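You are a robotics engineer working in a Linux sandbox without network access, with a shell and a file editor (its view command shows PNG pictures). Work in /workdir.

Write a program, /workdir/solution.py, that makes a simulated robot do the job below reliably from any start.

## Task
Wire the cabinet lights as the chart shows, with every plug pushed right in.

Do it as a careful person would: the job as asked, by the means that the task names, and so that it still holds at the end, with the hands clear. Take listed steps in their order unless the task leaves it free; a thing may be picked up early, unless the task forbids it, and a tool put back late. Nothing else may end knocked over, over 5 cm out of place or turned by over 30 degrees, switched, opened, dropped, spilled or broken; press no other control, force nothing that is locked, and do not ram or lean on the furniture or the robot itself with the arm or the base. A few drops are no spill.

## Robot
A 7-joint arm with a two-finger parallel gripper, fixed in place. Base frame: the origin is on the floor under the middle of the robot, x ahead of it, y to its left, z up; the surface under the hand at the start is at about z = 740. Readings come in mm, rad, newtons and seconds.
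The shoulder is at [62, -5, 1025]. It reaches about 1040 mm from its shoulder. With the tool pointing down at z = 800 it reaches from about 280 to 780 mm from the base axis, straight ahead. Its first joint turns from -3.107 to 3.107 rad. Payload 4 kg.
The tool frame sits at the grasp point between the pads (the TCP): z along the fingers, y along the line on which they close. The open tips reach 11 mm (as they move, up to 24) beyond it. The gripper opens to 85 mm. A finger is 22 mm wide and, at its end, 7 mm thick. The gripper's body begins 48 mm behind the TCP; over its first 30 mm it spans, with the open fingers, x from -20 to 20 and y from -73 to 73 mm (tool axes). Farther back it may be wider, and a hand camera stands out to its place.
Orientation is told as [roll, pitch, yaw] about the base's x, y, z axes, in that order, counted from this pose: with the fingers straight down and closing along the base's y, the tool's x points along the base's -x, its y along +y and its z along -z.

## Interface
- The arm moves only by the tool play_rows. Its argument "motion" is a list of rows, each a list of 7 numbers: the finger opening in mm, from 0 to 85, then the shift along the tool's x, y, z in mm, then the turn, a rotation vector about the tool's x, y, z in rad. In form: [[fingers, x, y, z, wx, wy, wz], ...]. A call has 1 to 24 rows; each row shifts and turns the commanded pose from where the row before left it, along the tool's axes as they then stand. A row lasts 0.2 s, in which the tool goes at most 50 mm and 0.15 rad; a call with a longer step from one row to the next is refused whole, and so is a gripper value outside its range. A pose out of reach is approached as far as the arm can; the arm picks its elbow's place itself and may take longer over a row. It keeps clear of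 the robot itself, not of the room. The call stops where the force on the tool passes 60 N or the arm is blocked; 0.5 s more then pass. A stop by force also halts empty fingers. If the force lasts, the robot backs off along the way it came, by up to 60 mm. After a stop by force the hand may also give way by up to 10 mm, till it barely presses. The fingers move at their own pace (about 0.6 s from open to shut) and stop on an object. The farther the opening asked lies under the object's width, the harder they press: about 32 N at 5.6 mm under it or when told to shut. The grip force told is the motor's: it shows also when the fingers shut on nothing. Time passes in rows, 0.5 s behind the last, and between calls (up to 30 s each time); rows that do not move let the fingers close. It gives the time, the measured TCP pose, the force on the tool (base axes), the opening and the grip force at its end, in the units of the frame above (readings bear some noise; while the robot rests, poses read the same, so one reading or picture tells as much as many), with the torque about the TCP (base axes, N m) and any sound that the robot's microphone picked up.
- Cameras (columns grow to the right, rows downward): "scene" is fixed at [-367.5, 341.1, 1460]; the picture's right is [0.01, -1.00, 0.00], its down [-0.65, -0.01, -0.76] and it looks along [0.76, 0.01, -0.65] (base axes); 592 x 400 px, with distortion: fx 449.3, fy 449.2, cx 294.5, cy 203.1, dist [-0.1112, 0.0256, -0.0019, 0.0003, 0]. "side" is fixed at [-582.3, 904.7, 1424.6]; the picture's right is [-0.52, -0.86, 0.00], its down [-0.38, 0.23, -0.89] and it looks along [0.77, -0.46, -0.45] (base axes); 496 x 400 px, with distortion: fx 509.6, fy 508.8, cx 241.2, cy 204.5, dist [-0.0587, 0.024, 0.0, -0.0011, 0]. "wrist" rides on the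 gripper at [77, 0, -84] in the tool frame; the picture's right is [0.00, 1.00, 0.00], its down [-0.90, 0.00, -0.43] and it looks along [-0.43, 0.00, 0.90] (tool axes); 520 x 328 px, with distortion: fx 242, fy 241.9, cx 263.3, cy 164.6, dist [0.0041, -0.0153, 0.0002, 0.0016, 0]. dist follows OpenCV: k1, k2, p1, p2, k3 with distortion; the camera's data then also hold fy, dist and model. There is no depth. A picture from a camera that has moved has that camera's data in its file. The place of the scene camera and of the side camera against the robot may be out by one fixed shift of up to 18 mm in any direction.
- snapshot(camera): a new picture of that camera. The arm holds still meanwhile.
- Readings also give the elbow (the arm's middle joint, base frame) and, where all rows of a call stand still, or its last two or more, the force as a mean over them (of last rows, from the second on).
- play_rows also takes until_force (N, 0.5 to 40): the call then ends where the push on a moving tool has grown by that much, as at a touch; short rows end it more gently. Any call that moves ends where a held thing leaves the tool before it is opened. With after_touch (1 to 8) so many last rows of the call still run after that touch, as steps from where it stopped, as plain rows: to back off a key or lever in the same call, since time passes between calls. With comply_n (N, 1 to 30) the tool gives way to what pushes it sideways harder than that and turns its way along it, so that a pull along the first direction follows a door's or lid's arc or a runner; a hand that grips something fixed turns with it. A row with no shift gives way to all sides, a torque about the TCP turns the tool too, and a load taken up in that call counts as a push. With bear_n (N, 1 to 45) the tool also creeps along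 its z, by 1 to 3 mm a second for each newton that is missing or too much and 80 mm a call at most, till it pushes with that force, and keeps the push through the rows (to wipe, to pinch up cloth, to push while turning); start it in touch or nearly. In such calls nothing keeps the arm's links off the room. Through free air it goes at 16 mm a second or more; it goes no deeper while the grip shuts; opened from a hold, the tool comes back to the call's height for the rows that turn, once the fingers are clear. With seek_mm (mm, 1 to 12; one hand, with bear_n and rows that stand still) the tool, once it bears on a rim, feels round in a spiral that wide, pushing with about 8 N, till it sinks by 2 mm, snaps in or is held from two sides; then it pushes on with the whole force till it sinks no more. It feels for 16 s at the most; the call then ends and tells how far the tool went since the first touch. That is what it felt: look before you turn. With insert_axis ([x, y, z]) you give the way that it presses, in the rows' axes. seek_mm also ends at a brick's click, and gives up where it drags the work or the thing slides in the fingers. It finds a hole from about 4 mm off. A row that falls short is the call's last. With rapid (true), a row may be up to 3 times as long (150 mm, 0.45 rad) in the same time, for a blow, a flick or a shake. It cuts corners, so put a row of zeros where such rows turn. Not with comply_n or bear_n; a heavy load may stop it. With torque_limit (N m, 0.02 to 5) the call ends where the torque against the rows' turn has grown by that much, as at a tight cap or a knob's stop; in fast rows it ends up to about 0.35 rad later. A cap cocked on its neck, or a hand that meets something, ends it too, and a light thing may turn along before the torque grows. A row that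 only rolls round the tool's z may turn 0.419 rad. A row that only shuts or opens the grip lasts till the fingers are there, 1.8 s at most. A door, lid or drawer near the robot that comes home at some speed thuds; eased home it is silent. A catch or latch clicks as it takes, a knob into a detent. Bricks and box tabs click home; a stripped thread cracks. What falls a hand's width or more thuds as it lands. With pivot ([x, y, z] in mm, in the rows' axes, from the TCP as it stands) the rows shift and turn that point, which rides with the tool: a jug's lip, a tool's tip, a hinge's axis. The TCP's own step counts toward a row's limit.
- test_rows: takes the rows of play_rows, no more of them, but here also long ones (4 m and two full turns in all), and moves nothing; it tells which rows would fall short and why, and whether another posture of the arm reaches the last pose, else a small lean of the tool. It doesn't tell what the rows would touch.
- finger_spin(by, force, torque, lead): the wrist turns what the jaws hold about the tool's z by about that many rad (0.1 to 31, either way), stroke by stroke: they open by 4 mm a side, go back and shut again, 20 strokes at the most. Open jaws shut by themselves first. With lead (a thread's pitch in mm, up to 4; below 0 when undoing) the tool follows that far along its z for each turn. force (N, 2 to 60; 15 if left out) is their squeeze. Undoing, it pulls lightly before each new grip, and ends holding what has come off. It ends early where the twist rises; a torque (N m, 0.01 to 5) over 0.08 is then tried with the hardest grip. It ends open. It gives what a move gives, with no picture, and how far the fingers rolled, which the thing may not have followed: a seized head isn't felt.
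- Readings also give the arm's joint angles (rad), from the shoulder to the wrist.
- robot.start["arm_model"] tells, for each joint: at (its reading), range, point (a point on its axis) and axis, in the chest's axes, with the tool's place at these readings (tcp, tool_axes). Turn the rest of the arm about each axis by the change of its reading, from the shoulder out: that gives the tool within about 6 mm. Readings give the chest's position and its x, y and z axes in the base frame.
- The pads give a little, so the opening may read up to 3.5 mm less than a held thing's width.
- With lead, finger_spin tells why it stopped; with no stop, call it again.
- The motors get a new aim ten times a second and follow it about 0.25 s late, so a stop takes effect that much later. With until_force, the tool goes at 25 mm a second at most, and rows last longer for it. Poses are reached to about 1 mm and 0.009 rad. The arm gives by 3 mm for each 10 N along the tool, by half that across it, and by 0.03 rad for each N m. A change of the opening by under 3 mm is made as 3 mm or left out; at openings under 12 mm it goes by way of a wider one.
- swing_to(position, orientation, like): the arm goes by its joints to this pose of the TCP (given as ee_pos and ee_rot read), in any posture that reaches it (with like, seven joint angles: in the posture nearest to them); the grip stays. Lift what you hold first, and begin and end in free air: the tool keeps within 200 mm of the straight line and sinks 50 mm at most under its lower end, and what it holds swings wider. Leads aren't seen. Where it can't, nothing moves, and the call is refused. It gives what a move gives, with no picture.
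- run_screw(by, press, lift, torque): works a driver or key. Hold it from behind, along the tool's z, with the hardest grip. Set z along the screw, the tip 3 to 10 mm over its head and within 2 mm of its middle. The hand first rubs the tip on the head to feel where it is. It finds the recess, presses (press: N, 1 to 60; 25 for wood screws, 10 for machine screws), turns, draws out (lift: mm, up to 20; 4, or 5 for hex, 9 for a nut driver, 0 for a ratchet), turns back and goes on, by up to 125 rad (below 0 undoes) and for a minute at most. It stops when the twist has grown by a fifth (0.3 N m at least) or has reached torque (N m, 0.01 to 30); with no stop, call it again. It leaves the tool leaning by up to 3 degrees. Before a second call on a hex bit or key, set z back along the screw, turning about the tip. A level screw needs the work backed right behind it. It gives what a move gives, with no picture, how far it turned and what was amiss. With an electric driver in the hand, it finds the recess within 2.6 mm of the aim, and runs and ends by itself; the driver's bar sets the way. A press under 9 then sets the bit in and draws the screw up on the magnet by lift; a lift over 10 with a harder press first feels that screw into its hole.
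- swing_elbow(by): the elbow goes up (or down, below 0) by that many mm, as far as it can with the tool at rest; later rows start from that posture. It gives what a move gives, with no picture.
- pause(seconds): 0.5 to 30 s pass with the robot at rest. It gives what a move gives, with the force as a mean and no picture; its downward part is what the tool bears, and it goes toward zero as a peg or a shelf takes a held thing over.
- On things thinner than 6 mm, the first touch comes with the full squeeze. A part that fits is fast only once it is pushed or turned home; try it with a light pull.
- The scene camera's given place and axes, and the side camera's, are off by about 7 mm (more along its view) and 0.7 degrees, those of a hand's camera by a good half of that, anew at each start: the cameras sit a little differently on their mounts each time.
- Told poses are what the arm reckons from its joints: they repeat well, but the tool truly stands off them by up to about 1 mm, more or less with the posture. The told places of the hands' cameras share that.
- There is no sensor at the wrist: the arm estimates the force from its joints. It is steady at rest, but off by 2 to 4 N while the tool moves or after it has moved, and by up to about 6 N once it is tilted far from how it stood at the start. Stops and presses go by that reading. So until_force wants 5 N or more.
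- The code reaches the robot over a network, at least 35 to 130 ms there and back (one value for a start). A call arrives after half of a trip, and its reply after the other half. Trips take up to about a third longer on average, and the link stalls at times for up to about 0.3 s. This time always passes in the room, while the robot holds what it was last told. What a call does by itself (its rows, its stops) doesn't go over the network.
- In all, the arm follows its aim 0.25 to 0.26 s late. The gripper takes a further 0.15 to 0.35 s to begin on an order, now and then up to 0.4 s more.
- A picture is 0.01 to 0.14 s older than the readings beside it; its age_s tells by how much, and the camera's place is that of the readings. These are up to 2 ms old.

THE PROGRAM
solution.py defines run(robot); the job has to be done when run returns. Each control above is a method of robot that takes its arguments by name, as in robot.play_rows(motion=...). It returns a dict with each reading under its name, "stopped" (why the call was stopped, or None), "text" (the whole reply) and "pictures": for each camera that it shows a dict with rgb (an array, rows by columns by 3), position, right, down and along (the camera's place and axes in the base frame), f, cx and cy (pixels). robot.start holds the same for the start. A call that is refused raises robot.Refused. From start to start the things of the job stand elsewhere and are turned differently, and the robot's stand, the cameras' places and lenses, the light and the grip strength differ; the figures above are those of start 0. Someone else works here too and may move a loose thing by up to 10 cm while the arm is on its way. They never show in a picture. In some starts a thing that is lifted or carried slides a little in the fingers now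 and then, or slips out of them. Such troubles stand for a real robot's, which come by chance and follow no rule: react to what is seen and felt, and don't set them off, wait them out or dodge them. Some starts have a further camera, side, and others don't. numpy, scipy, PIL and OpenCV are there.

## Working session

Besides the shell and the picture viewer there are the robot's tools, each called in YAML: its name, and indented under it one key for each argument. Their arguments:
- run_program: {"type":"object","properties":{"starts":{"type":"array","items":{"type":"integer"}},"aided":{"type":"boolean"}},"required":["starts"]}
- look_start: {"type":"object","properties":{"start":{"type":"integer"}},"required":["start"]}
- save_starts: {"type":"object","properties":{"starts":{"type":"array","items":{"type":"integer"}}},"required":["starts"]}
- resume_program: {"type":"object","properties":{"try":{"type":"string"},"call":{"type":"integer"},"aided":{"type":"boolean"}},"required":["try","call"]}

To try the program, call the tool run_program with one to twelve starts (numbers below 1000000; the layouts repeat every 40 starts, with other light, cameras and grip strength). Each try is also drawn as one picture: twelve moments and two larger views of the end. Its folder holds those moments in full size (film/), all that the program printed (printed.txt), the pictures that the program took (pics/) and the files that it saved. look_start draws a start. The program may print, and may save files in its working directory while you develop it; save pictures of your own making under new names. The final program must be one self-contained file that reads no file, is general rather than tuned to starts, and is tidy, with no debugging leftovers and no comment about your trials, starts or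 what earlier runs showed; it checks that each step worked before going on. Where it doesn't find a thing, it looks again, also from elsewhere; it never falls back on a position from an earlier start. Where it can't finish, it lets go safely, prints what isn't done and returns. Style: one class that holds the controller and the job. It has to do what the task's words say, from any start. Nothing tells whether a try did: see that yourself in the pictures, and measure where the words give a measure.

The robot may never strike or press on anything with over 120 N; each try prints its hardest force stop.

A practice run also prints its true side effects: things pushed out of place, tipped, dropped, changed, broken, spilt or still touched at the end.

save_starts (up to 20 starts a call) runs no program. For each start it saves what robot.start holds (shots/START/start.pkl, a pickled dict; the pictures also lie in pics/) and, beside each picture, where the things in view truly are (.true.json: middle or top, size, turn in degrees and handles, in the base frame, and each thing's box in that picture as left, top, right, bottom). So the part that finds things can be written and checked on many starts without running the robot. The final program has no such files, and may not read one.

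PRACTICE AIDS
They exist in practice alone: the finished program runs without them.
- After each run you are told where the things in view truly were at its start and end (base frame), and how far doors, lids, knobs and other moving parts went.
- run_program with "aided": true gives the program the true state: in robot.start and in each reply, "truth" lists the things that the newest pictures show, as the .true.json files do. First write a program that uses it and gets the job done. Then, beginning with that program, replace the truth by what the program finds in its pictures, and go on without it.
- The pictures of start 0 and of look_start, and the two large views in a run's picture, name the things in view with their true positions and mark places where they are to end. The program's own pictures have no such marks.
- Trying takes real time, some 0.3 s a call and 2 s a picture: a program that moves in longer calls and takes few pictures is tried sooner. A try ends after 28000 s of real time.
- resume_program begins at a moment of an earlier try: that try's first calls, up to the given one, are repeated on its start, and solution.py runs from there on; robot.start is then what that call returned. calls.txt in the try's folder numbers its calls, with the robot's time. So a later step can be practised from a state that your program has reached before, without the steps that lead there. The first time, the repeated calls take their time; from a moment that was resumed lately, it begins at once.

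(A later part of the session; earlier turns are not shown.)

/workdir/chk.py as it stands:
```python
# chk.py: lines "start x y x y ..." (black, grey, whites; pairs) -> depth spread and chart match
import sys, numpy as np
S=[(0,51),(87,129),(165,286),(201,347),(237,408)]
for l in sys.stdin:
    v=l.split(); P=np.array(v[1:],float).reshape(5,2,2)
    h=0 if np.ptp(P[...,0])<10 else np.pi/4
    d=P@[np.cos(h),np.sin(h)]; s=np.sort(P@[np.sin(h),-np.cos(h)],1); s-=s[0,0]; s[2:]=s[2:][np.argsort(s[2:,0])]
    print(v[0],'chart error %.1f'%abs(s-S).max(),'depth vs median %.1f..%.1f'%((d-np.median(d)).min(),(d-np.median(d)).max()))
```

```bash
cd /workdir && awk '{print substr($0,1,170)}' runs/035_start1719/calls.txt | sed -n 205,300p; ls runs/035_start1719/pics | grep png | tr '\n' ' '; for d in runs/03[345]_*; do if [ -s $d/printed.txt ]; then echo $d; cat $d/printed.txt; fi; done
```

```text
205 448.3 s snapshot
206 450.4 s play_rows
207 450.5 s snapshot
208 454.1 s play_rows
209 454.3 s snapshot
210 458.1 s play_rows
211 459.1 s play_rows
212 459.2 s snapshot
213 461.6 s play_rows
214 462.4 s play_rows
215 464.2 s play_rows
216 464.3 s snapshot
217 466.5 s play_rows
218 466.6 s snapshot
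219 468.3 s play_rows
220 468.4 s snapshot
221 470.6 s play_rows
222 470.7 s snapshot
223 473.4 s play_rows
224 473.5 s snapshot
225 476.4 s play_rows
226 477.2 s play_rows
227 477.3 s snapshot
228 479.1 s play_rows
229 480.0 s play_rows
230 481.8 s play_rows
231 481.9 s snapshot
232 483.9 s play_rows
233 484.1 s snapshot
234 485.6 s play_rows
235 485.6 s snapshot
236 487.6 s play_rows
237 487.7 s snapshot
238 490.2 s play_rows
239 490.3 s snapshot
240 493.3 s play_rows
241 494.1 s play_rows
242 494.2 s snapshot
243 496.1 s play_rows
244 497.1 s play_rows
245 498.9 s play_rows
246 499.0 s snapshot
247 500.9 s play_rows
248 501.1 s snapshot
249 502.8 s play_rows
250 502.9 s snapshot
251 505.1 s play_rows
252 505.2 s snapshot
253 508.0 s play_rows
254 508.1 s snapshot
255 512.6 s play_rows
256 513.4 s play_rows
257 513.5 s snapshot
258 515.0 s play_rows
259 518.5 s play_rows
260 519.7 s play_rows
261 520.9 s play_rows
262 522.3 s play_rows
263 524.9 s play_rows
264 525.0 s snapshot
265 527.0 s play_rows
266 527.1 s snapshot
267 528.8 s play_rows
268 528.9 s snapshot
269 531.0 s play_rows
270 531.1 s snapshot
271 534.0 s play_rows
272 534.1 s snapshot
273 538.7 s play_rows
274 539.5 s play_rows
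275 539.6 s snapshot
276 541.0 s play_rows
277 544.6 s play_rows
278 545.8 s play_rows
279 550.2 s play_rows
280 565.7 s play_rows
281 568.7 s play_rows
282 571.1 s play_rows
283 575.1 s play_rows
284 575.9 s play_rows
285 576.7 s play_rows
286 580.7 s play_rows
287 581.7 s play_rows
288 582.9 s play_rows
289 584.7 s play_rows
290 584.8 s snapshot
291 587.5 s play_rows
292 587.6 s snapshot
293 589.4 s play_rows
294 589.5 s snapshot
295 591.6 s play_rows
296 592.4 s play_rows
297 592.5 s snapshot
298 594.5 s play_rows
299 597.9 s play_rows
300 599.3 s play_rows
000_scene.png 000_side.png 000_wrist.png 004_wrist.png 007_wrist.png 009_wrist.png 012_wrist.png 014_wrist.png 016_wrist.png 019_wrist.png 022_wrist.png 026_wrist.png 042_wrist.png 052_wrist.png 056_wrist.png 064_wrist.png 075_wrist.png 078_wrist.png 098_wrist.png 100_wrist.png 102_wrist.png 105_wrist.png 118_wrist.png 127_wrist.png 131_wrist.png 138_wrist.png 147_wrist.png 151_wrist.png 165_wrist.png 173_wrist.png 177_wrist.png 184_wrist.png 193_wrist.png 196_wrist.png 209_wrist.png 217_wrist.png 221_wrist.png 228_wrist.png 237_wrist.png 239_wrist.png 241_wrist.png 243_wrist.png 245_wrist.png 248_wrist.png 253_wrist.png 255_wrist.png 257_wrist.png 259_wrist.png 261_wrist.png 264_wrist.png 268_wrist.png 270_wrist.png 272_wrist.png 275_wrist.png 277_wrist.png 280_wrist.png 284_wrist.png 286_wrist.png 288_wrist.png 290_wrist.png 292_wrist.png 296_wrist.png 303_wrist.png 305_wrist.png 307_wrist.png 309_wrist.png 311_wrist.png 314_wrist.png 331_wrist.png 333_wrist.png 335_wrist.png 338_wrist.png 350_wrist.png 359_wrist.png 362_wrist.png 369_wrist.png 378_wrist.png 380_wrist.png 382_wrist.png runs/033_start817
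white lead: the fingers met something on the way down
white lead: the plug lies badly in the fingers
white lead: the plug lies badly in the fingers
runs/034_start1432
grey lead: the plug lies badly in the fingers
runs/035_start1719
white lead: the lead can't be taken as it was seen
white lead: the lead can't be taken as it was seen
white lead: the lead can't be taken as it was seen
white lead: the fingers didn't shut on the lead as expected
```

```bash
cd /workdir && python - <<'E'
from PIL import Image, ImageDraw
n=[239,241,243,245,248,253,255,257,259,261,264,280,284,292,296,309,311,314]
ims=[]
for k in [241,243,245,248,257,261,264,280,292,296,311,314]:
    im=Image.open(f'runs/035_start1719/pics/{k:03d}_wrist.png').convert('RGB')
    ImageDraw.Draw(im).text((5,5),str(k),fill=(255,0,0)); ims.append(im)
w,h=ims[0].size
M=Image.new('RGB',(3*w,4*h))
for i,im in enumerate(ims): M.paste(im,((i%3)*w,(i//3)*h))
M.save('tmp/m1719.png')
E
```

```text
(no output)
```

View /workdir/tmp/m1719.png

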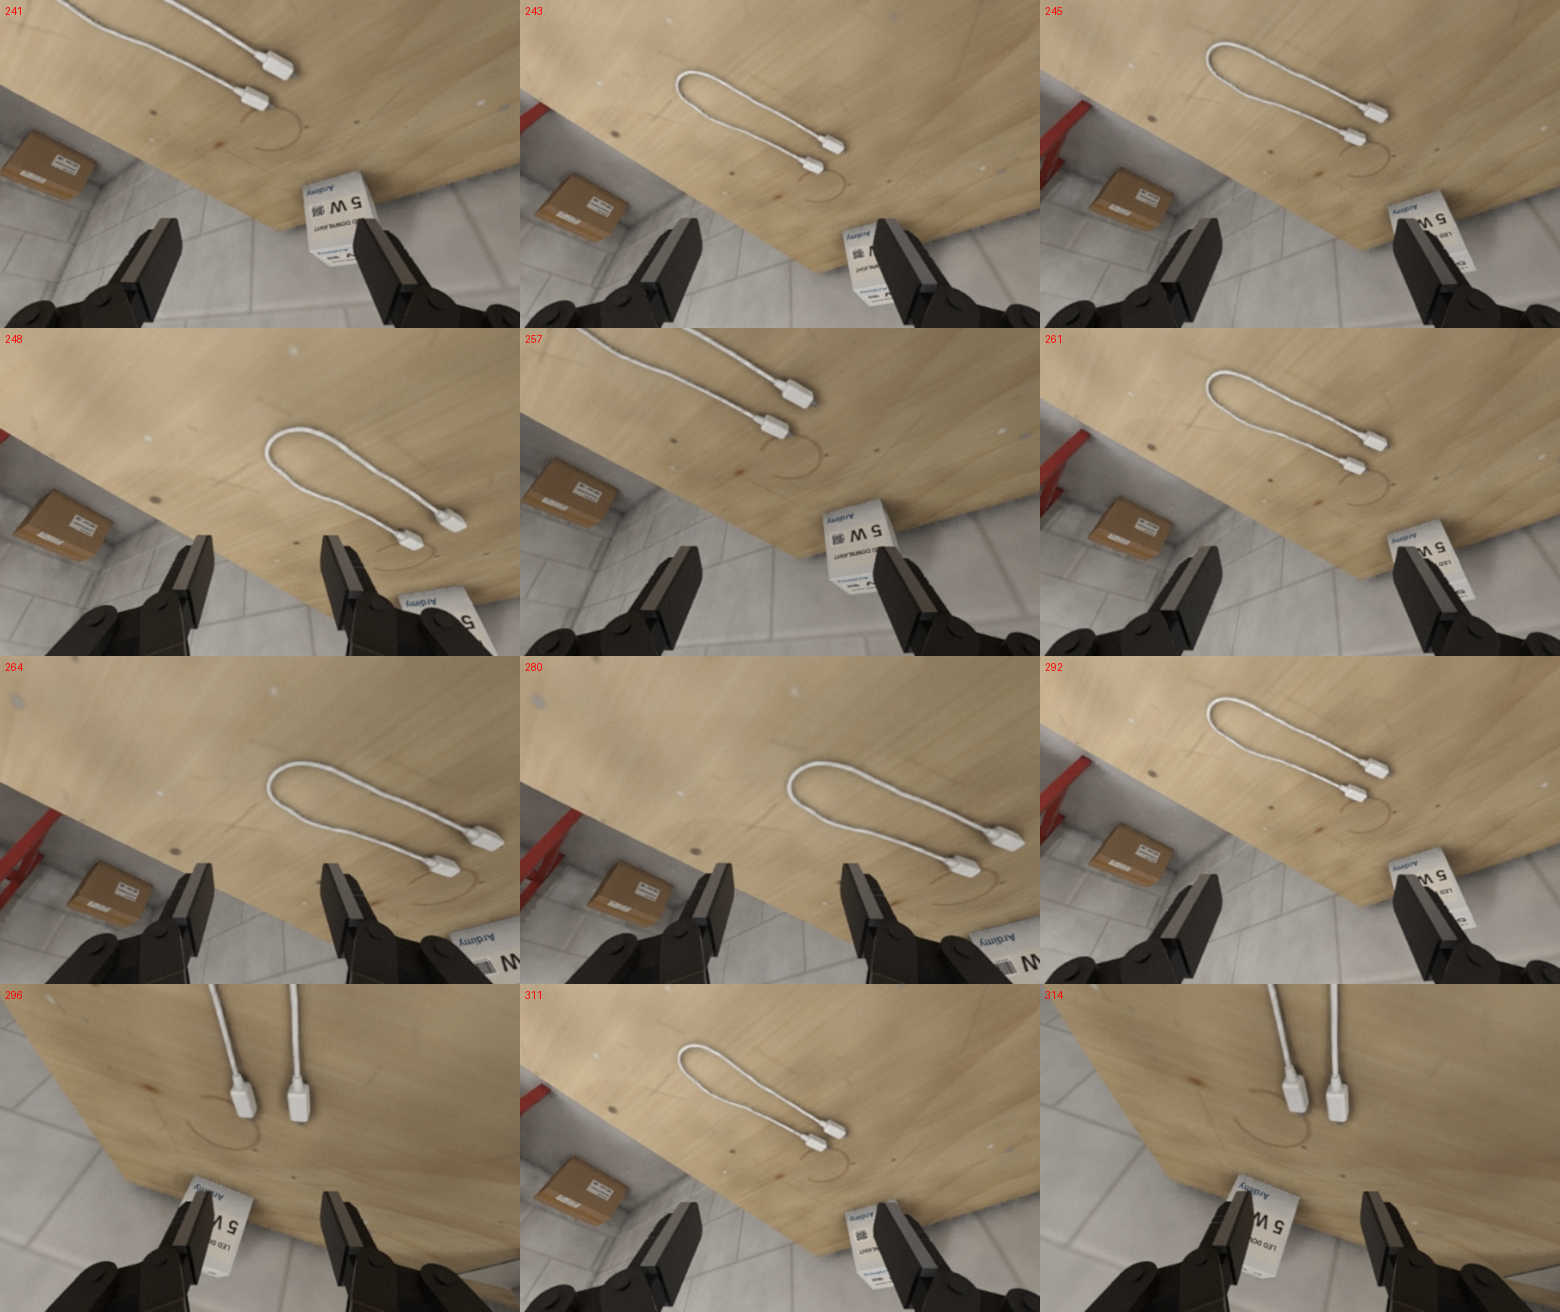

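run_program:
  starts: [2048,2089,2130,2171,2195,2235,2279,2319,2352,2392,2401,2441]

```text
start 2048: the program ran to its end; ended at 492 s after 230 calls; force stops 0; side effects: none; picture: runs/036_start2048/film.png
truly, at the start (base frame, mm): black light lead middle [126.0, 523.0, 743.0]; black light plug middle [199.0, 610.0, 747.0], turned -48.0 degrees; black light plug middle [225.0, 585.0, 747.0], turned -49.0 degrees; grey light lead middle [643.0, 254.0, 744.0]; grey light plug middle [690.0, 364.0, 747.0], turned -49.0 degrees; grey light plug middle [719.0, 331.0, 747.0], turned -49.0 degrees; white light lead middle [114.0, 566.0, 743.0]; white light plug middle [124.0, 673.0, 747.0], turned -27.0 degrees; white light plug middle [173.0, 675.0, 747.0], turned -18.0 degrees; white light lead middle [710.0, 236.0, 743.0]; white light plug middle [799.0, 312.0, 747.0], turned -61.0 degrees; white light plug middle [820.0, 273.0, 747.0], turned -61.0 degrees; white light lead middle [728.0, 96.0, 743.0]; white light plug middle [794.0, 192.0, 747.0], turned -46.0 degrees; white light plug middle [825.0, 160.0, 747.0], turned -46.0 degrees
truly, at the end (base frame, mm): black light lead middle [201.0, 437.0, 764.0]; black light plug middle [266.0, 527.0, 789.0], turned -45.0 degrees; black light plug middle [302.0, 491.0, 789.0], turned -45.0 degrees; grey light lead middle [279.0, 365.0, 761.0]; grey light plug middle [327.0, 466.0, 789.0], turned -45.0 degrees; grey light plug middle [357.0, 436.0, 789.0], turned -45.0 degrees; white light lead middle [348.0, 292.0, 762.0]; white light plug middle [382.0, 411.0, 789.0], turned -45.0 degrees; white light plug middle [468.0, 325.0, 789.0], turned -45.0 degrees; white light lead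 middle [418.0, 227.0, 765.0]; white light plug middle [433.0, 360.0, 789.0], turned -45.0 degrees; white light plug middle [554.0, 239.0, 789.0], turned -45.0 degrees; white light lead middle [383.0, 259.0, 763.0]; white light plug middle [408.0, 385.0, 789.0], turned -45.0 degrees; white light plug middle [511.0, 282.0, 789.0], turned -45.0 degrees; wiring chart middle [592.0, 611.0, 873.0], turned -40.0 degrees

start 2089: the program ran to its end; ended at 481 s after 229 calls; force stops 0; side effects: none; picture: runs/036_start2089/film.png
truly, at the start (base frame, mm): black light lead middle [149.0, 571.0, 743.0]; black light plug middle [230.0, 657.0, 747.0], turned -58.0 degrees; black light plug middle [253.0, 620.0, 747.0], turned -58.0 degrees; grey light lead middle [622.0, 223.0, 744.0]; grey light plug middle [708.0, 304.0, 747.0], turned -63.0 degrees; grey light plug middle [728.0, 265.0, 747.0], turned -63.0 degrees; white light lead middle [-8.0, 584.0, 743.0]; white light plug middle [99.0, 630.0, 747.0], turned -78.0 degrees; white light plug middle [108.0, 587.0, 747.0], turned -78.0 degrees; white light lead middle [679.0, 201.0, 743.0]; white light plug middle [789.0, 237.0, 747.0], turned -83.0 degrees; white light plug middle [795.0, 193.0, 747.0], turned -83.0 degrees; white light lead middle [659.0, 29.0, 743.0]; white light plug middle [715.0, 131.0, 747.0], turned -39.0 degrees; white light plug middle [749.0, 103.0, 747.0], turned -39.0 degrees
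truly, at the end (base frame, mm): black light lead middle [172.0, 395.0, 762.0]; black light plug middle [230.0, 492.0, 789.0], turned -45.0 degrees; black light plug middle [266.0, 456.0, 789.0], turned -45.0 degrees; grey light lead middle [224.0, 344.0, 776.0]; grey light plug middle [322.0, 401.0, 789.0], turned 135.0 degrees; grey light plug middle [292.0, 430.0, 789.0], turned -45.0 degrees; white light lead middle [391.0, 190.0, 772.0]; white light plug middle [519.0, 203.0, 790.0], turned 51.0 degrees; white light plug middle [398.0, 324.0, 789.0], turned -45.0 degrees; white light lead middle [311.0, 258.0, 763.0]; white light plug middle [347.0, 375.0, 789.0], turned -45.0 degrees; white light plug middle [433.0, 290.0, 789.0], turned -45.0 degrees; white light lead middle [355.0, 222.0, 773.0]; white light plug middle [476.0, 246.0, 789.0], turned 123.0 degrees; white light plug middle [373.0, 350.0, 789.0], turned -45.0 degrees; wiring chart middle [677.0, 593.0, 873.0], turned -58.0 degrees

start 2130: the program ran to its end; ended at 596 s after 267 calls; force stops 0; side effects: none; picture: runs/036_start2130/film.png
truly, at the start (base frame, mm): black light lead middle [385.0, 577.0, 743.0]; black light plug middle [482.0, 641.0, 747.0], turned -67.0 degrees; black light plug middle [499.0, 601.0, 747.0], turned -67.0 degrees; grey light lead middle [666.0, 152.0, 743.0]; grey light plug middle [762.0, 217.0, 747.0], turned -67.0 degrees; grey light plug middle [779.0, 177.0, 747.0], turned -67.0 degrees; white light lead middle [93.0, 617.0, 743.0]; white light plug middle [201.0, 661.0, 747.0], turned -78.0 degrees; white light plug middle [209.0, 618.0, 747.0], turned -78.0 degrees; white light lead middle [810.0, 109.0, 743.0];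 white light plug middle [907.0, 173.0, 747.0], turned -68.0 degrees; white light plug middle [924.0, 132.0, 747.0], turned -68.0 degrees; white light lead middle [814.0, -48.0, 743.0]; white light plug middle [851.0, 62.0, 747.0], turned -29.0 degrees; white light plug middle [889.0, 41.0, 747.0], turned -29.0 degrees
truly, at the end (base frame, mm): black light lead middle [277.0, 360.0, 773.0]; black light plug middle [373.0, 420.0, 789.0], turned 135.0 degrees; black light plug middle [337.0, 457.0, 789.0], turned -45.0 degrees; grey light lead middle [333.0, 304.0, 774.0]; grey light plug middle [428.0, 365.0, 789.0], turned 135.0 degrees; grey light plug middle [398.0, 395.0, 789.0], turned -45.0 degrees; white light lead middle [423.0, 217.0, 770.0]; white light plug middle [539.0, 254.0, 789.0], turned 135.0 degrees; white light plug middle [453.0, 340.0, 789.0], turned -45.0 degrees; white light lead middle [467.0, 181.0, 770.0]; white light plug middle [582.0, 211.0, 789.0], turned -143.0 degrees; white light plug middle [479.0, 314.0, 789.0], turned 175.0 degrees; white light lead middle [486.0, 160.0, 766.0]; white light plug middle [504.0, 289.0, 789.0], turned -45.0 degrees; white light plug middle [625.0, 168.0, 789.0], turned -45.0 degrees; wiring chart middle [772.0, 488.0, 873.0], turned -27.0 degrees

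start 2171: the program ran to its end; ended at 482 s after 224 calls; force stops 0; side effects: none; picture: runs/036_start2171/film.png
truly, at the start (base frame, mm): black light lead middle [438.0, 199.0, 743.0]; black light plug middle [554.0, 192.0, 747.0], turned -104.0 degrees; black light plug middle [543.0, 149.0, 747.0], turned -104.0 degrees; grey light lead middle [391.0, -420.0, 743.0]; grey light plug middle [491.0, -381.0, 747.0], turned -64.0 degrees; grey light plug middle [510.0, -421.0, 747.0], turned -64.0 degrees; white light lead middle [467.0, 306.0, 743.0]; white light plug middle [583.0, 296.0, 747.0], turned -106.0 degrees; white light plug middle [571.0, 254.0, 747.0], turned -106.0 degrees; white light lead middle [319.0, -468.0, 743.0]; white light plug middle [435.0, -469.0, 747.0], turned -101.0 degrees; white light plug middle [427.0, -512.0, 747.0], turned -101.0 degrees; white light lead middle [291.0, -657.0, 743.0]; white light plug middle [390.0, -597.0, 747.0], turned -69.0 degrees; white light plug middle [406.0, -638.0, 747.0], turned -69.0 degrees; wiring chart middle [718.0, -230.0, 873.0], turned -98.0 degrees
truly, at the end (base frame, mm): black light lead middle [301.0, 66.0, 763.0]; black light plug middle [411.0, 85.0, 789.0], turned -90.0 degrees; black light plug middle [411.0, 34.0, 789.0], turned -90.0 degrees; grey light lead middle [303.0, -23.0, 769.0]; grey light plug middle [411.0, -44.0, 790.0], turned 1.0 degrees; grey light plug middle [411.0, -2.0, 789.0], turned -90.0 degrees; white light lead middle [303.0, -139.0, 763.0]; white light plug middle [411.0, -80.0, 789.0], turned -90.0 degrees; white light plug middle [411.0, -201.0, 789.0], turned -90.0 degrees; white light lead middle [304.0, -187.0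, 764.0]; white light plug middle [411.0, -116.0, 789.0], turned -90.0 degrees; white light plug middle [410.0, -262.0, 789.0], turned -90.0 degrees; white light lead middle [306.0, -236.0, 767.0]; white light plug middle [411.0, -152.0, 789.0], turned -90.0 degrees; white light plug middle [410.0, -323.0, 790.0], turned -90.0 degrees; wiring chart middle [718.0, -230.0, 873.0], turned -98.0 degrees

start 2195: the program ran to its end; ended at 622 s after 294 calls; force stops 0; side effects: none; picture: runs/036_start2195/film.png
truly, at the start (base frame, mm): black light lead middle [243.0, 656.0, 743.0]; black light plug middle [356.0, 693.0, 747.0], turned -81.0 degrees; black light plug middle [357.0, 649.0, 747.0], turned -78.0 degrees; grey light lead middle [597.0, 114.0, 743.0]; grey light plug middle [661.0, 212.0, 747.0], turned -44.0 degrees; grey light plug middle [692.0, 181.0, 747.0], turned -44.0 degrees; white light lead middle [187.0, 671.0, 744.0]; white light plug middle [244.0, 773.0, 747.0], turned -39.0 degrees; white light plug middle [276.0, 745.0, 747.0], turned -42.0 degrees; white light lead middle [839.0, 158.0, 743.0]; white light plug middle [907.0, 253.0, 747.0], turned -46.0 degrees; white light plug middle [937.0, 221.0, 747.0], turned -46.0 degrees; white light lead middle [899.0, 86.0, 743.0]; white light plug middle [963.0, 184.0, 747.0], turned -44.0 degrees; white light plug middle [995.0, 153.0, 747.0], turned -44.0 degrees
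truly, at the end (base frame, mm): black light lead middle [274.0, 433.0, 775.0]; black light plug middle [372.0, 491.0, 789.0], turned 135.0 degrees; black light plug middle [337.0, 527.0, 789.0], turned -45.0 degrees; grey light lead middle [330.0, 378.0, 774.0]; grey light plug middle [428.0, 436.0, 790.0], turned 135.0 degrees; grey light plug middle [398.0, 466.0, 789.0], turned -45.0 degrees; white light lead middle [432.0, 285.0, 766.0]; white light plug middle [539.0, 325.0, 789.0], turned 135.0 degrees; white light plug middle [453.0, 410.0, 789.0], turned -45.0 degrees; white light lead middle [450.0, 264.0, 764.0]; white light plug middle [478.0, 385.0, 789.0], turned -45.0 degrees; white light plug middle [582.0, 282.0, 789.0], turned -45.0 degrees; white light lead middle [525.0, 266.0, 779.0]; white light plug middle [625.0, 239.0, 789.0], turned 175.0 degrees; white light plug middle [504.0, 360.0, 789.0], turned -38.0 degrees; wiring chart middle [618.0, 675.0, 873.0], turned -53.0 degrees

start 2235: the program ran to its end; ended at 612 s after 290 calls; force stops 0; side effects: none; picture: runs/036_start2235/film.png
truly, at the start (base frame, mm): black light lead middle [243.0, 656.0, 743.0]; black light plug middle [356.0, 693.0, 747.0], turned -81.0 degrees; black light plug middle [357.0, 649.0, 747.0], turned -78.0 degrees; grey light lead middle [597.0, 114.0, 743.0]; grey light plug middle [661.0, 212.0, 747.0], turned -44.0 degrees; grey light plug middle [692.0, 181.0, 747.0], turned -44.0 degrees; white light lead middle [187.0, 671.0, 744.0]; white light plug middle [244.0, 773.0, 747.0], turned -39.0 degrees; white light plug middle [276.0, 745.0, 747.0], turned -42.0 degrees; white light lead middle [839.0, 158.0, 743.0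]; white light plug middle [907.0, 253.0, 747.0], turned -46.0 degrees; white light plug middle [937.0, 221.0, 747.0], turned -46.0 degrees; white light lead middle [899.0, 86.0, 743.0]; white light plug middle [963.0, 184.0, 747.0], turned -44.0 degrees; white light plug middle [995.0, 153.0, 747.0], turned -44.0 degrees
truly, at the end (base frame, mm): black light lead middle [274.0, 433.0, 775.0]; black light plug middle [372.0, 491.0, 789.0], turned 135.0 degrees; black light plug middle [336.0, 527.0, 789.0], turned -45.0 degrees; grey light lead middle [329.0, 379.0, 774.0]; grey light plug middle [428.0, 436.0, 790.0], turned 135.0 degrees; grey light plug middle [398.0, 466.0, 789.0], turned -45.0 degrees; white light lead middle [433.0, 285.0, 766.0]; white light plug middle [538.0, 325.0, 789.0], turned 135.0 degrees; white light plug middle [453.0, 410.0, 789.0], turned -45.0 degrees; white light lead middle [450.0, 264.0, 765.0]; white light plug middle [478.0, 385.0, 789.0], turned -45.0 degrees; white light plug middle [582.0, 282.0, 789.0], turned -45.0 degrees; white light lead middle [529.0, 265.0, 783.0]; white light plug middle [625.0, 239.0, 789.0], turned 61.0 degrees; white light plug middle [504.0, 360.0, 789.0], turned -88.0 degrees; wiring chart middle [618.0, 675.0, 873.0], turned -53.0 degrees

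start 2279: the program ran to its end; ended at 648 s after 319 calls; force stops 0; side effects: none; picture: runs/036_start2279/film.png
truly, at the start (base frame, mm): black light lead middle [281.0, 448.0, 743.0]; black light plug middle [314.0, 555.0, 747.0], turned -18.0 degrees; black light plug middle [356.0, 541.0, 747.0], turned -18.0 degrees; grey light lead middle [748.0, 119.0, 743.0]; grey light plug middle [776.0, 223.0, 747.0], turned -10.0 degrees; grey light plug middle [820.0, 215.0, 747.0], turned -10.0 degrees; white light lead middle [227.0, 569.0, 743.0]; white light plug middle [265.0, 679.0, 747.0], turned -30.0 degrees; white light plug middle [303.0, 657.0, 747.0], turned -30.0 degrees; white light lead middle [750.0, 38.0, 743.0]; white light plug middle [803.0, 142.0, 747.0], turned -38.0 degrees; white light plug middle [838.0, 115.0, 747.0], turned -38.0 degrees; white light lead middle [881.0, 10.0, 743.0]; white light plug middle [907.0, 123.0, 747.0], turned -24.0 degrees; white light plug middle [947.0, 106.0, 747.0], turned -24.0 degrees; wiring chart middle [611.0, 600.0, 873.0], turned -34.0 degrees
truly, at the end (base frame, mm): black light lead middle [227.0, 346.0, 765.0]; black light plug middle [301.0, 421.0, 789.0], turned -45.0 degrees; black light plug middle [337.0, 385.0, 789.0], turned -45.0 degrees; grey light lead middle [282.0, 301.0, 763.0]; grey light plug middle [362.0, 360.0, 789.0], turned -45.0 degrees; grey light plug middle [392.0, 330.0, 789.0], turned -45.0 degrees; white light lead middle [397.0, 177.0, 768.0]; white light plug middle [503.0, 219.0, 789.0], turned 135.0 degrees; white light plug middle [418.0, 304.0, 789.0], turned -45.0 degrees; white light lead middle [414.0, 158.0, 766.0];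 white light plug middle [443.0, 279.0, 789.0], turned -45.0 degrees; white light plug middle [546.0, 176.0, 789.0], turned -45.0 degrees; white light lead middle [454.0, 121.0, 765.0]; white light plug middle [469.0, 254.0, 789.0], turned -45.0 degrees; white light plug middle [590.0, 133.0, 789.0], turned -45.0 degrees; wiring chart middle [611.0, 600.0, 873.0], turned -34.0 degrees
white lead: the lead can't be taken as it was seen
white lead: the lead can't be taken as it was seen
white lead: the lead can't be taken as it was seen

start 2319: the program ran to its end; ended at 626 s after 306 calls; force stops 0; side effects: none; picture: runs/036_start2319/film.png
truly, at the start (base frame, mm): black light lead middle [281.0, 448.0, 743.0]; black light plug middle [314.0, 555.0, 747.0], turned -18.0 degrees; black light plug middle [356.0, 541.0, 747.0], turned -18.0 degrees; grey light lead middle [748.0, 119.0, 743.0]; grey light plug middle [776.0, 223.0, 747.0], turned -10.0 degrees; grey light plug middle [820.0, 215.0, 747.0], turned -10.0 degrees; white light lead middle [227.0, 569.0, 743.0]; white light plug middle [265.0, 679.0, 747.0], turned -30.0 degrees; white light plug middle [303.0, 657.0, 747.0], turned -30.0 degrees; white light lead middle [750.0, 38.0, 743.0]; white light plug middle [803.0, 142.0, 747.0], turned -38.0 degrees; white light plug middle [838.0, 115.0, 747.0], turned -38.0 degrees; white light lead middle [881.0, 10.0, 743.0]; white light plug middle [907.0, 123.0, 747.0], turned -24.0 degrees; white light plug middle [947.0, 106.0, 747.0], turned -24.0 degrees
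truly, at the end (base frame, mm): black light lead middle [226.0, 346.0, 766.0]; black light plug middle [301.0, 421.0, 789.0], turned -45.0 degrees; black light plug middle [337.0, 385.0, 789.0], turned -45.0 degrees; grey light lead middle [282.0, 300.0, 763.0]; grey light plug middle [363.0, 360.0, 789.0], turned -45.0 degrees; grey light plug middle [392.0, 330.0, 789.0], turned -45.0 degrees; white light lead middle [397.0, 177.0, 768.0]; white light plug middle [503.0, 219.0, 789.0], turned 135.0 degrees; white light plug middle [418.0, 304.0, 789.0], turned -45.0 degrees; white light lead middle [414.0, 158.0, 766.0]; white light plug middle [443.0, 279.0, 789.0], turned -45.0 degrees; white light plug middle [546.0, 176.0, 789.0], turned -45.0 degrees; white light lead middle [454.0, 121.0, 765.0]; white light plug middle [469.0, 254.0, 789.0], turned -45.0 degrees; white light plug middle [590.0, 133.0, 789.0], turned -45.0 degrees; wiring chart middle [611.0, 600.0, 873.0], turned -34.0 degrees
white lead: the lead can't be taken as it was seen
white lead: the lead can't be taken as it was seen

start 2352: the program ran to its end; ended at 520 s after 250 calls; force stops 0; side effects: none; picture: runs/036_start2352/film.png
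truly, at the start (base frame, mm): black light lead middle [177.0, 375.0, 743.0]; black light plug middle [189.0, 491.0, 747.0], turned -17.0 degrees; black light plug middle [231.0, 478.0, 747.0], turned -17.0 degrees; grey light lead middle [526.0, 84.0, 743.0]; grey light plug middle [520.0, 200.0, 747.0], turned -8.0 degrees; grey light plug middle [564.0, 194.0, 747.0], turned -8.0 degrees; white light lead middle [172.0, 643.0, 743.0]; white light plug middle [229.0, 745.0, 747.0], turned -40.0 degrees; white light plug middle [263.0, 716.0, 747.0], turned -40.0 degrees; white light lead middle [682.0, 162.0, 743.0]; white light plug middle [741.0, 263.0, 747.0], turned -41.0 degrees; white light plug middle [774.0, 233.0, 747.0], turned -41.0 degrees; white light lead middle [827.0, 78.0, 743.0]; white light plug middle [826.0, 195.0, 747.0], turned -11.0 degrees; white light plug middle [869.0, 187.0, 747.0], turned -11.0 degrees
truly, at the end (base frame, mm): black light lead middle [132.0, 435.0, 763.0]; black light plug middle [195.0, 527.0, 789.0], turned -45.0 degrees; black light plug middle [231.0, 491.0, 789.0], turned -45.0 degrees; grey light lead middle [188.0, 379.0, 765.0]; grey light plug middle [257.0, 466.0, 789.0], turned -45.0 degrees; grey light plug middle [286.0, 436.0, 790.0], turned -45.0 degrees; white light lead middle [328.0, 252.0, 766.0]; white light plug middle [440.0, 282.0, 789.0], turned 135.0 degrees; white light plug middle [337.0, 385.0, 789.0], turned -45.0 degrees; white light lead middle [276.0, 293.0, 763.0]; white light plug middle [312.0, 411.0, 789.0], turned -45.0 degrees; white light plug middle [397.0, 325.0, 789.0], turned -45.0 degrees; white light lead middle [345.0, 231.0, 765.0]; white light plug middle [363.0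, 360.0, 789.0], turned -45.0 degrees; white light plug middle [483.0, 239.0, 789.0], turned -45.0 degrees; wiring chart middle [506.0, 694.0, 873.0], turned -47.0 degrees

start 2392: the program ran to its end; ended at 527 s after 250 calls; force stops 0; side effects: none; picture: runs/036_start2392/film.png
truly, at the start (base frame, mm): black light lead middle [177.0, 375.0, 743.0]; black light plug middle [189.0, 491.0, 747.0], turned -17.0 degrees; black light plug middle [231.0, 478.0, 747.0], turned -17.0 degrees; grey light lead middle [526.0, 84.0, 743.0]; grey light plug middle [520.0, 200.0, 747.0], turned -8.0 degrees; grey light plug middle [564.0, 194.0, 747.0], turned -8.0 degrees; white light lead middle [172.0, 643.0, 743.0]; white light plug middle [229.0, 745.0, 747.0], turned -40.0 degrees; white light plug middle [263.0, 716.0, 747.0], turned -40.0 degrees; white light lead middle [682.0, 162.0, 743.0]; white light plug middle [741.0, 263.0, 747.0], turned -41.0 degrees; white light plug middle [774.0, 233.0, 747.0], turned -41.0 degrees; white light lead middle [827.0, 78.0, 743.0]; white light plug middle [826.0, 195.0, 747.0], turned -11.0 degrees; white light plug middle [869.0, 187.0, 747.0], turned -11.0 degrees
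truly, at the end (base frame, mm): black light lead middle [132.0, 435.0, 763.0]; black light plug middle [195.0, 527.0, 789.0], turned -45.0 degrees; black light plug middle [231.0, 491.0, 789.0], turned -45.0 degrees; grey light lead middle [188.0, 379.0, 764.0]; grey light plug middle [257.0, 466.0, 789.0], turned -45.0 degrees; grey light plug middle [286.0, 436.0, 789.0], turned -45.0 degrees; white light lead middle [327.0, 252.0, 766.0]; white light plug middle [440.0, 282.0, 789.0], turned 135.0 degrees; white light plug middle [337.0, 385.0, 789.0], turned -45.0 degrees; white light lead middle [276.0, 293.0, 763.0]; white light plug middle [312.0, 411.0, 789.0], turned -45.0 degrees; white light plug middle [397.0, 325.0, 789.0], turned -45.0 degrees; white light lead middle [345.0, 231.0, 765.0]; white light plug middle [363.0, 360.0, 789.0], turned -45.0 degrees; white light plug middle [484.0, 239.0, 789.0], turned -45.0 degrees; wiring chart middle [506.0, 694.0, 873.0], turned -47.0 degrees

start 2401: the program ran to its end; ended at 623 s after 285 calls; force stops 0; side effects: none; picture: runs/036_start2401/film.png
truly, at the start (base frame, mm): black light lead middle [90.0, 699.0, 743.0]; black light plug middle [198.0, 742.0, 747.0], turned -79.0 degrees; black light plug middle [206.0, 698.0, 747.0], turned -79.0 degrees; grey light lead middle [449.0, 154.0, 742.0]; grey light plug middle [521.0, 245.0, 747.0], turned -49.0 degrees; grey light plug middle [550.0, 212.0, 747.0], turned -49.0 degrees; white light lead middle [-8.0, 790.0, 743.0]; white light plug middle [96.0, 843.0, 747.0], turned -74.0 degrees; white light plug middle [108.0, 801.0, 747.0], turned -74.0 degrees; white light lead middle [590.0, 260.0, 743.0];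 white light plug middle [624.0, 370.0, 747.0], turned -60.0 degrees; white light plug middle [646.0, 332.0, 747.0], turned -60.0 degrees; white light lead middle [589.0, 151.0, 743.0]; white light plug middle [672.0, 234.0, 747.0], turned -56.0 degrees; white light plug middle [696.0, 197.0, 747.0], turned -56.0 degrees
truly, at the end (base frame, mm): black light lead middle [132.0, 506.0, 762.0]; black light plug middle [195.0, 598.0, 789.0], turned -45.0 degrees; black light plug middle [231.0, 562.0, 789.0], turned -45.0 degrees; grey light lead middle [188.0, 450.0, 764.0]; grey light plug middle [257.0, 536.0, 789.0], turned -45.0 degrees; grey light plug middle [286.0, 507.0, 789.0], turned -45.0 degrees; white light lead middle [354.0, 294.0, 768.0]; white light plug middle [363.0, 430.0, 789.0], turned 135.0 degrees; white light plug middle [484.0, 309.0, 789.0], turned -45.0 degrees; white light lead middle [338.0, 371.0, 763.0]; white light plug middle [397.0, 396.0, 789.0], turned -45.0 degrees; white light plug middle [312.0, 481.0, 789.0], turned -45.0 degrees; white light lead middle [319.0, 326.0, 768.0]; white light plug middle [440.0, 353.0, 789.0], turned 135.0 degrees; white light plug middle [337.0, 456.0, 789.0], turned -45.0 degrees; wiring chart middle [570.0, 754.0, 873.0], turned -51.0 degrees
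white lead: the plug lies badly in the fingers

start 2441: the program ran to its end; ended at 555 s after 264 calls; force stops 0; side effects: none; picture: runs/036_start2441/film.png
truly, at the start (base frame, mm): black light lead middle [90.0, 699.0, 743.0]; black light plug middle [198.0, 742.0, 747.0], turned -79.0 degrees; black light plug middle [206.0, 698.0, 747.0], turned -79.0 degrees; grey light lead middle [449.0, 154.0, 742.0]; grey light plug middle [521.0, 245.0, 747.0], turned -49.0 degrees; grey light plug middle [550.0, 212.0, 747.0], turned -49.0 degrees; white light lead middle [-8.0, 790.0, 743.0]; white light plug middle [96.0, 843.0, 747.0], turned -74.0 degrees; white light plug middle [108.0, 801.0, 747.0], turned -74.0 degrees; white light lead middle [590.0, 260.0, 743.0]; white light plug middle [624.0, 370.0, 747.0], turned -60.0 degrees; white light plug middle [646.0, 332.0, 747.0], turned -60.0 degrees; white light lead middle [589.0, 151.0, 743.0]; white light plug middle [672.0, 234.0, 747.0], turned -56.0 degrees; white light plug middle [696.0, 197.0, 747.0], turned -56.0 degrees
truly, at the end (base frame, mm): black light lead middle [131.0, 508.0, 763.0]; black light plug middle [195.0, 598.0, 789.0], turned -45.0 degrees; black light plug middle [231.0, 562.0, 790.0], turned -45.0 degrees; grey light lead middle [189.0, 450.0, 764.0]; grey light plug middle [256.0, 536.0, 789.0], turned -45.0 degrees; grey light plug middle [286.0, 507.0, 789.0], turned -45.0 degrees; white light lead middle [350.0, 296.0, 770.0]; white light plug middle [484.0, 309.0, 789.0], turned 135.0 degrees; white light plug middle [363.0, 430.0, 789.0], turned 135.0 degrees; white light lead middle [338.0, 372.0, 763.0]; white light plug middle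 [397.0, 396.0, 789.0], turned -45.0 degrees; white light plug middle [312.0, 481.0, 789.0], turned -45.0 degrees; white light lead middle [313.0, 330.0, 763.0]; white light plug middle [337.0, 456.0, 789.0], turned -45.0 degrees; white light plug middle [440.0, 353.0, 789.0], turned -45.0 degrees; wiring chart middle [570.0, 754.0, 873.0], turned -51.0 degrees
```

```bash
cd /workdir && python chk.py <<'E'
2048 266 527 302 491 327 466 357 436 382 411 468 325 433 360 554 239 408 385 511 282
2089 230 492 266 456 322 401 292 430 519 203 398 324 347 375 433 290 476 246 373 350
2130 373 420 337 457 428 365 398 395 539 254 453 340 582 211 479 314 504 289 625 168
2171 411 85 411 34 411 -44 411 -2 411 -80 411 -201 411 -116 410 -262 411 -152 410 -323
2195 372 491 337 527 428 436 398 466 539 325 453 410 478 385 582 282 625 239 504 360
2235 372 491 336 527 428 436 398 466 538 325 453 410 478 385 582 282 625 239 504 360
2279 301 421 337 385 362 360 392 330 503 219 418 304 443 279 546 176 469 254 590 133
2319 301 421 337 385 363 360 392 330 503 219 418 304 443 279 546 176 469 254 590 133
2352 195 527 231 491 257 466 286 436 440 282 337 385 312 411 397 325 363 360 483 239
2392 195 527 231 491 257 466 286 436 440 282 337 385 312 411 397 325 363 360 484 239
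2401 195 598 231 562 257 536 286 507 363 430 484 309 397 396 312 481 440 353 337 456
2441 195 598 231 562 256 536 286 507 484 309 363 430 397 396 312 481 337 456 440 353
E
python - <<'E'
from PIL import Image, ImageDraw
import glob
for run,name in (('036','e036'),('034','e034')):
    ds=sorted(glob.glob(f'runs/{run}_start*'))
    ims=[]
    for d in ds:
        f=sorted(glob.glob(d+'/film/11_*'))[0]
        im=Image.open(f).convert('RGB'); im=im.resize((480,int(480*im.size[1]/im.size[0])))
        ImageDraw.Draw(im).text((5,5),d[5:],fill=(255,0,0)); ims.append(im)
    w,h=ims[0].size
    M=Image.new('RGB',(3*w,4*h))
    for i,im in enumerate(ims): M.paste(im,((i%3)*w,(i//3)*h))
    M.save(f'tmp/{name}.png')
E
cmp solution.py tmp/final_v12.py && cmp solution.py runs/036_start2441/solution.py && echo "final file unchanged"
```

```text
2048 chart error 1.0 depth vs median 0.0..0.0
2089 chart error 0.9 depth vs median -0.0..0.7
2130 chart error 0.6 depth vs median 0.0..0.7
2171 chart error 0.0 depth vs median -1.0..0.0
2195 chart error 0.9 depth vs median -0.7..0.0
2235 chart error 0.5 depth vs median -0.4..0.4
2279 chart error 0.7 depth vs median 0.0..0.7
2319 chart error 0.5 depth vs median -0.0..0.7
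2352 chart error 0.7 depth vs median -0.0..0.7
2392 chart error 0.5 depth vs median -0.0..0.7
2401 chart error 0.7 depth vs median 0.0..0.0
2441 chart error 0.7 depth vs median -0.7..0.0
final file unchanged
```

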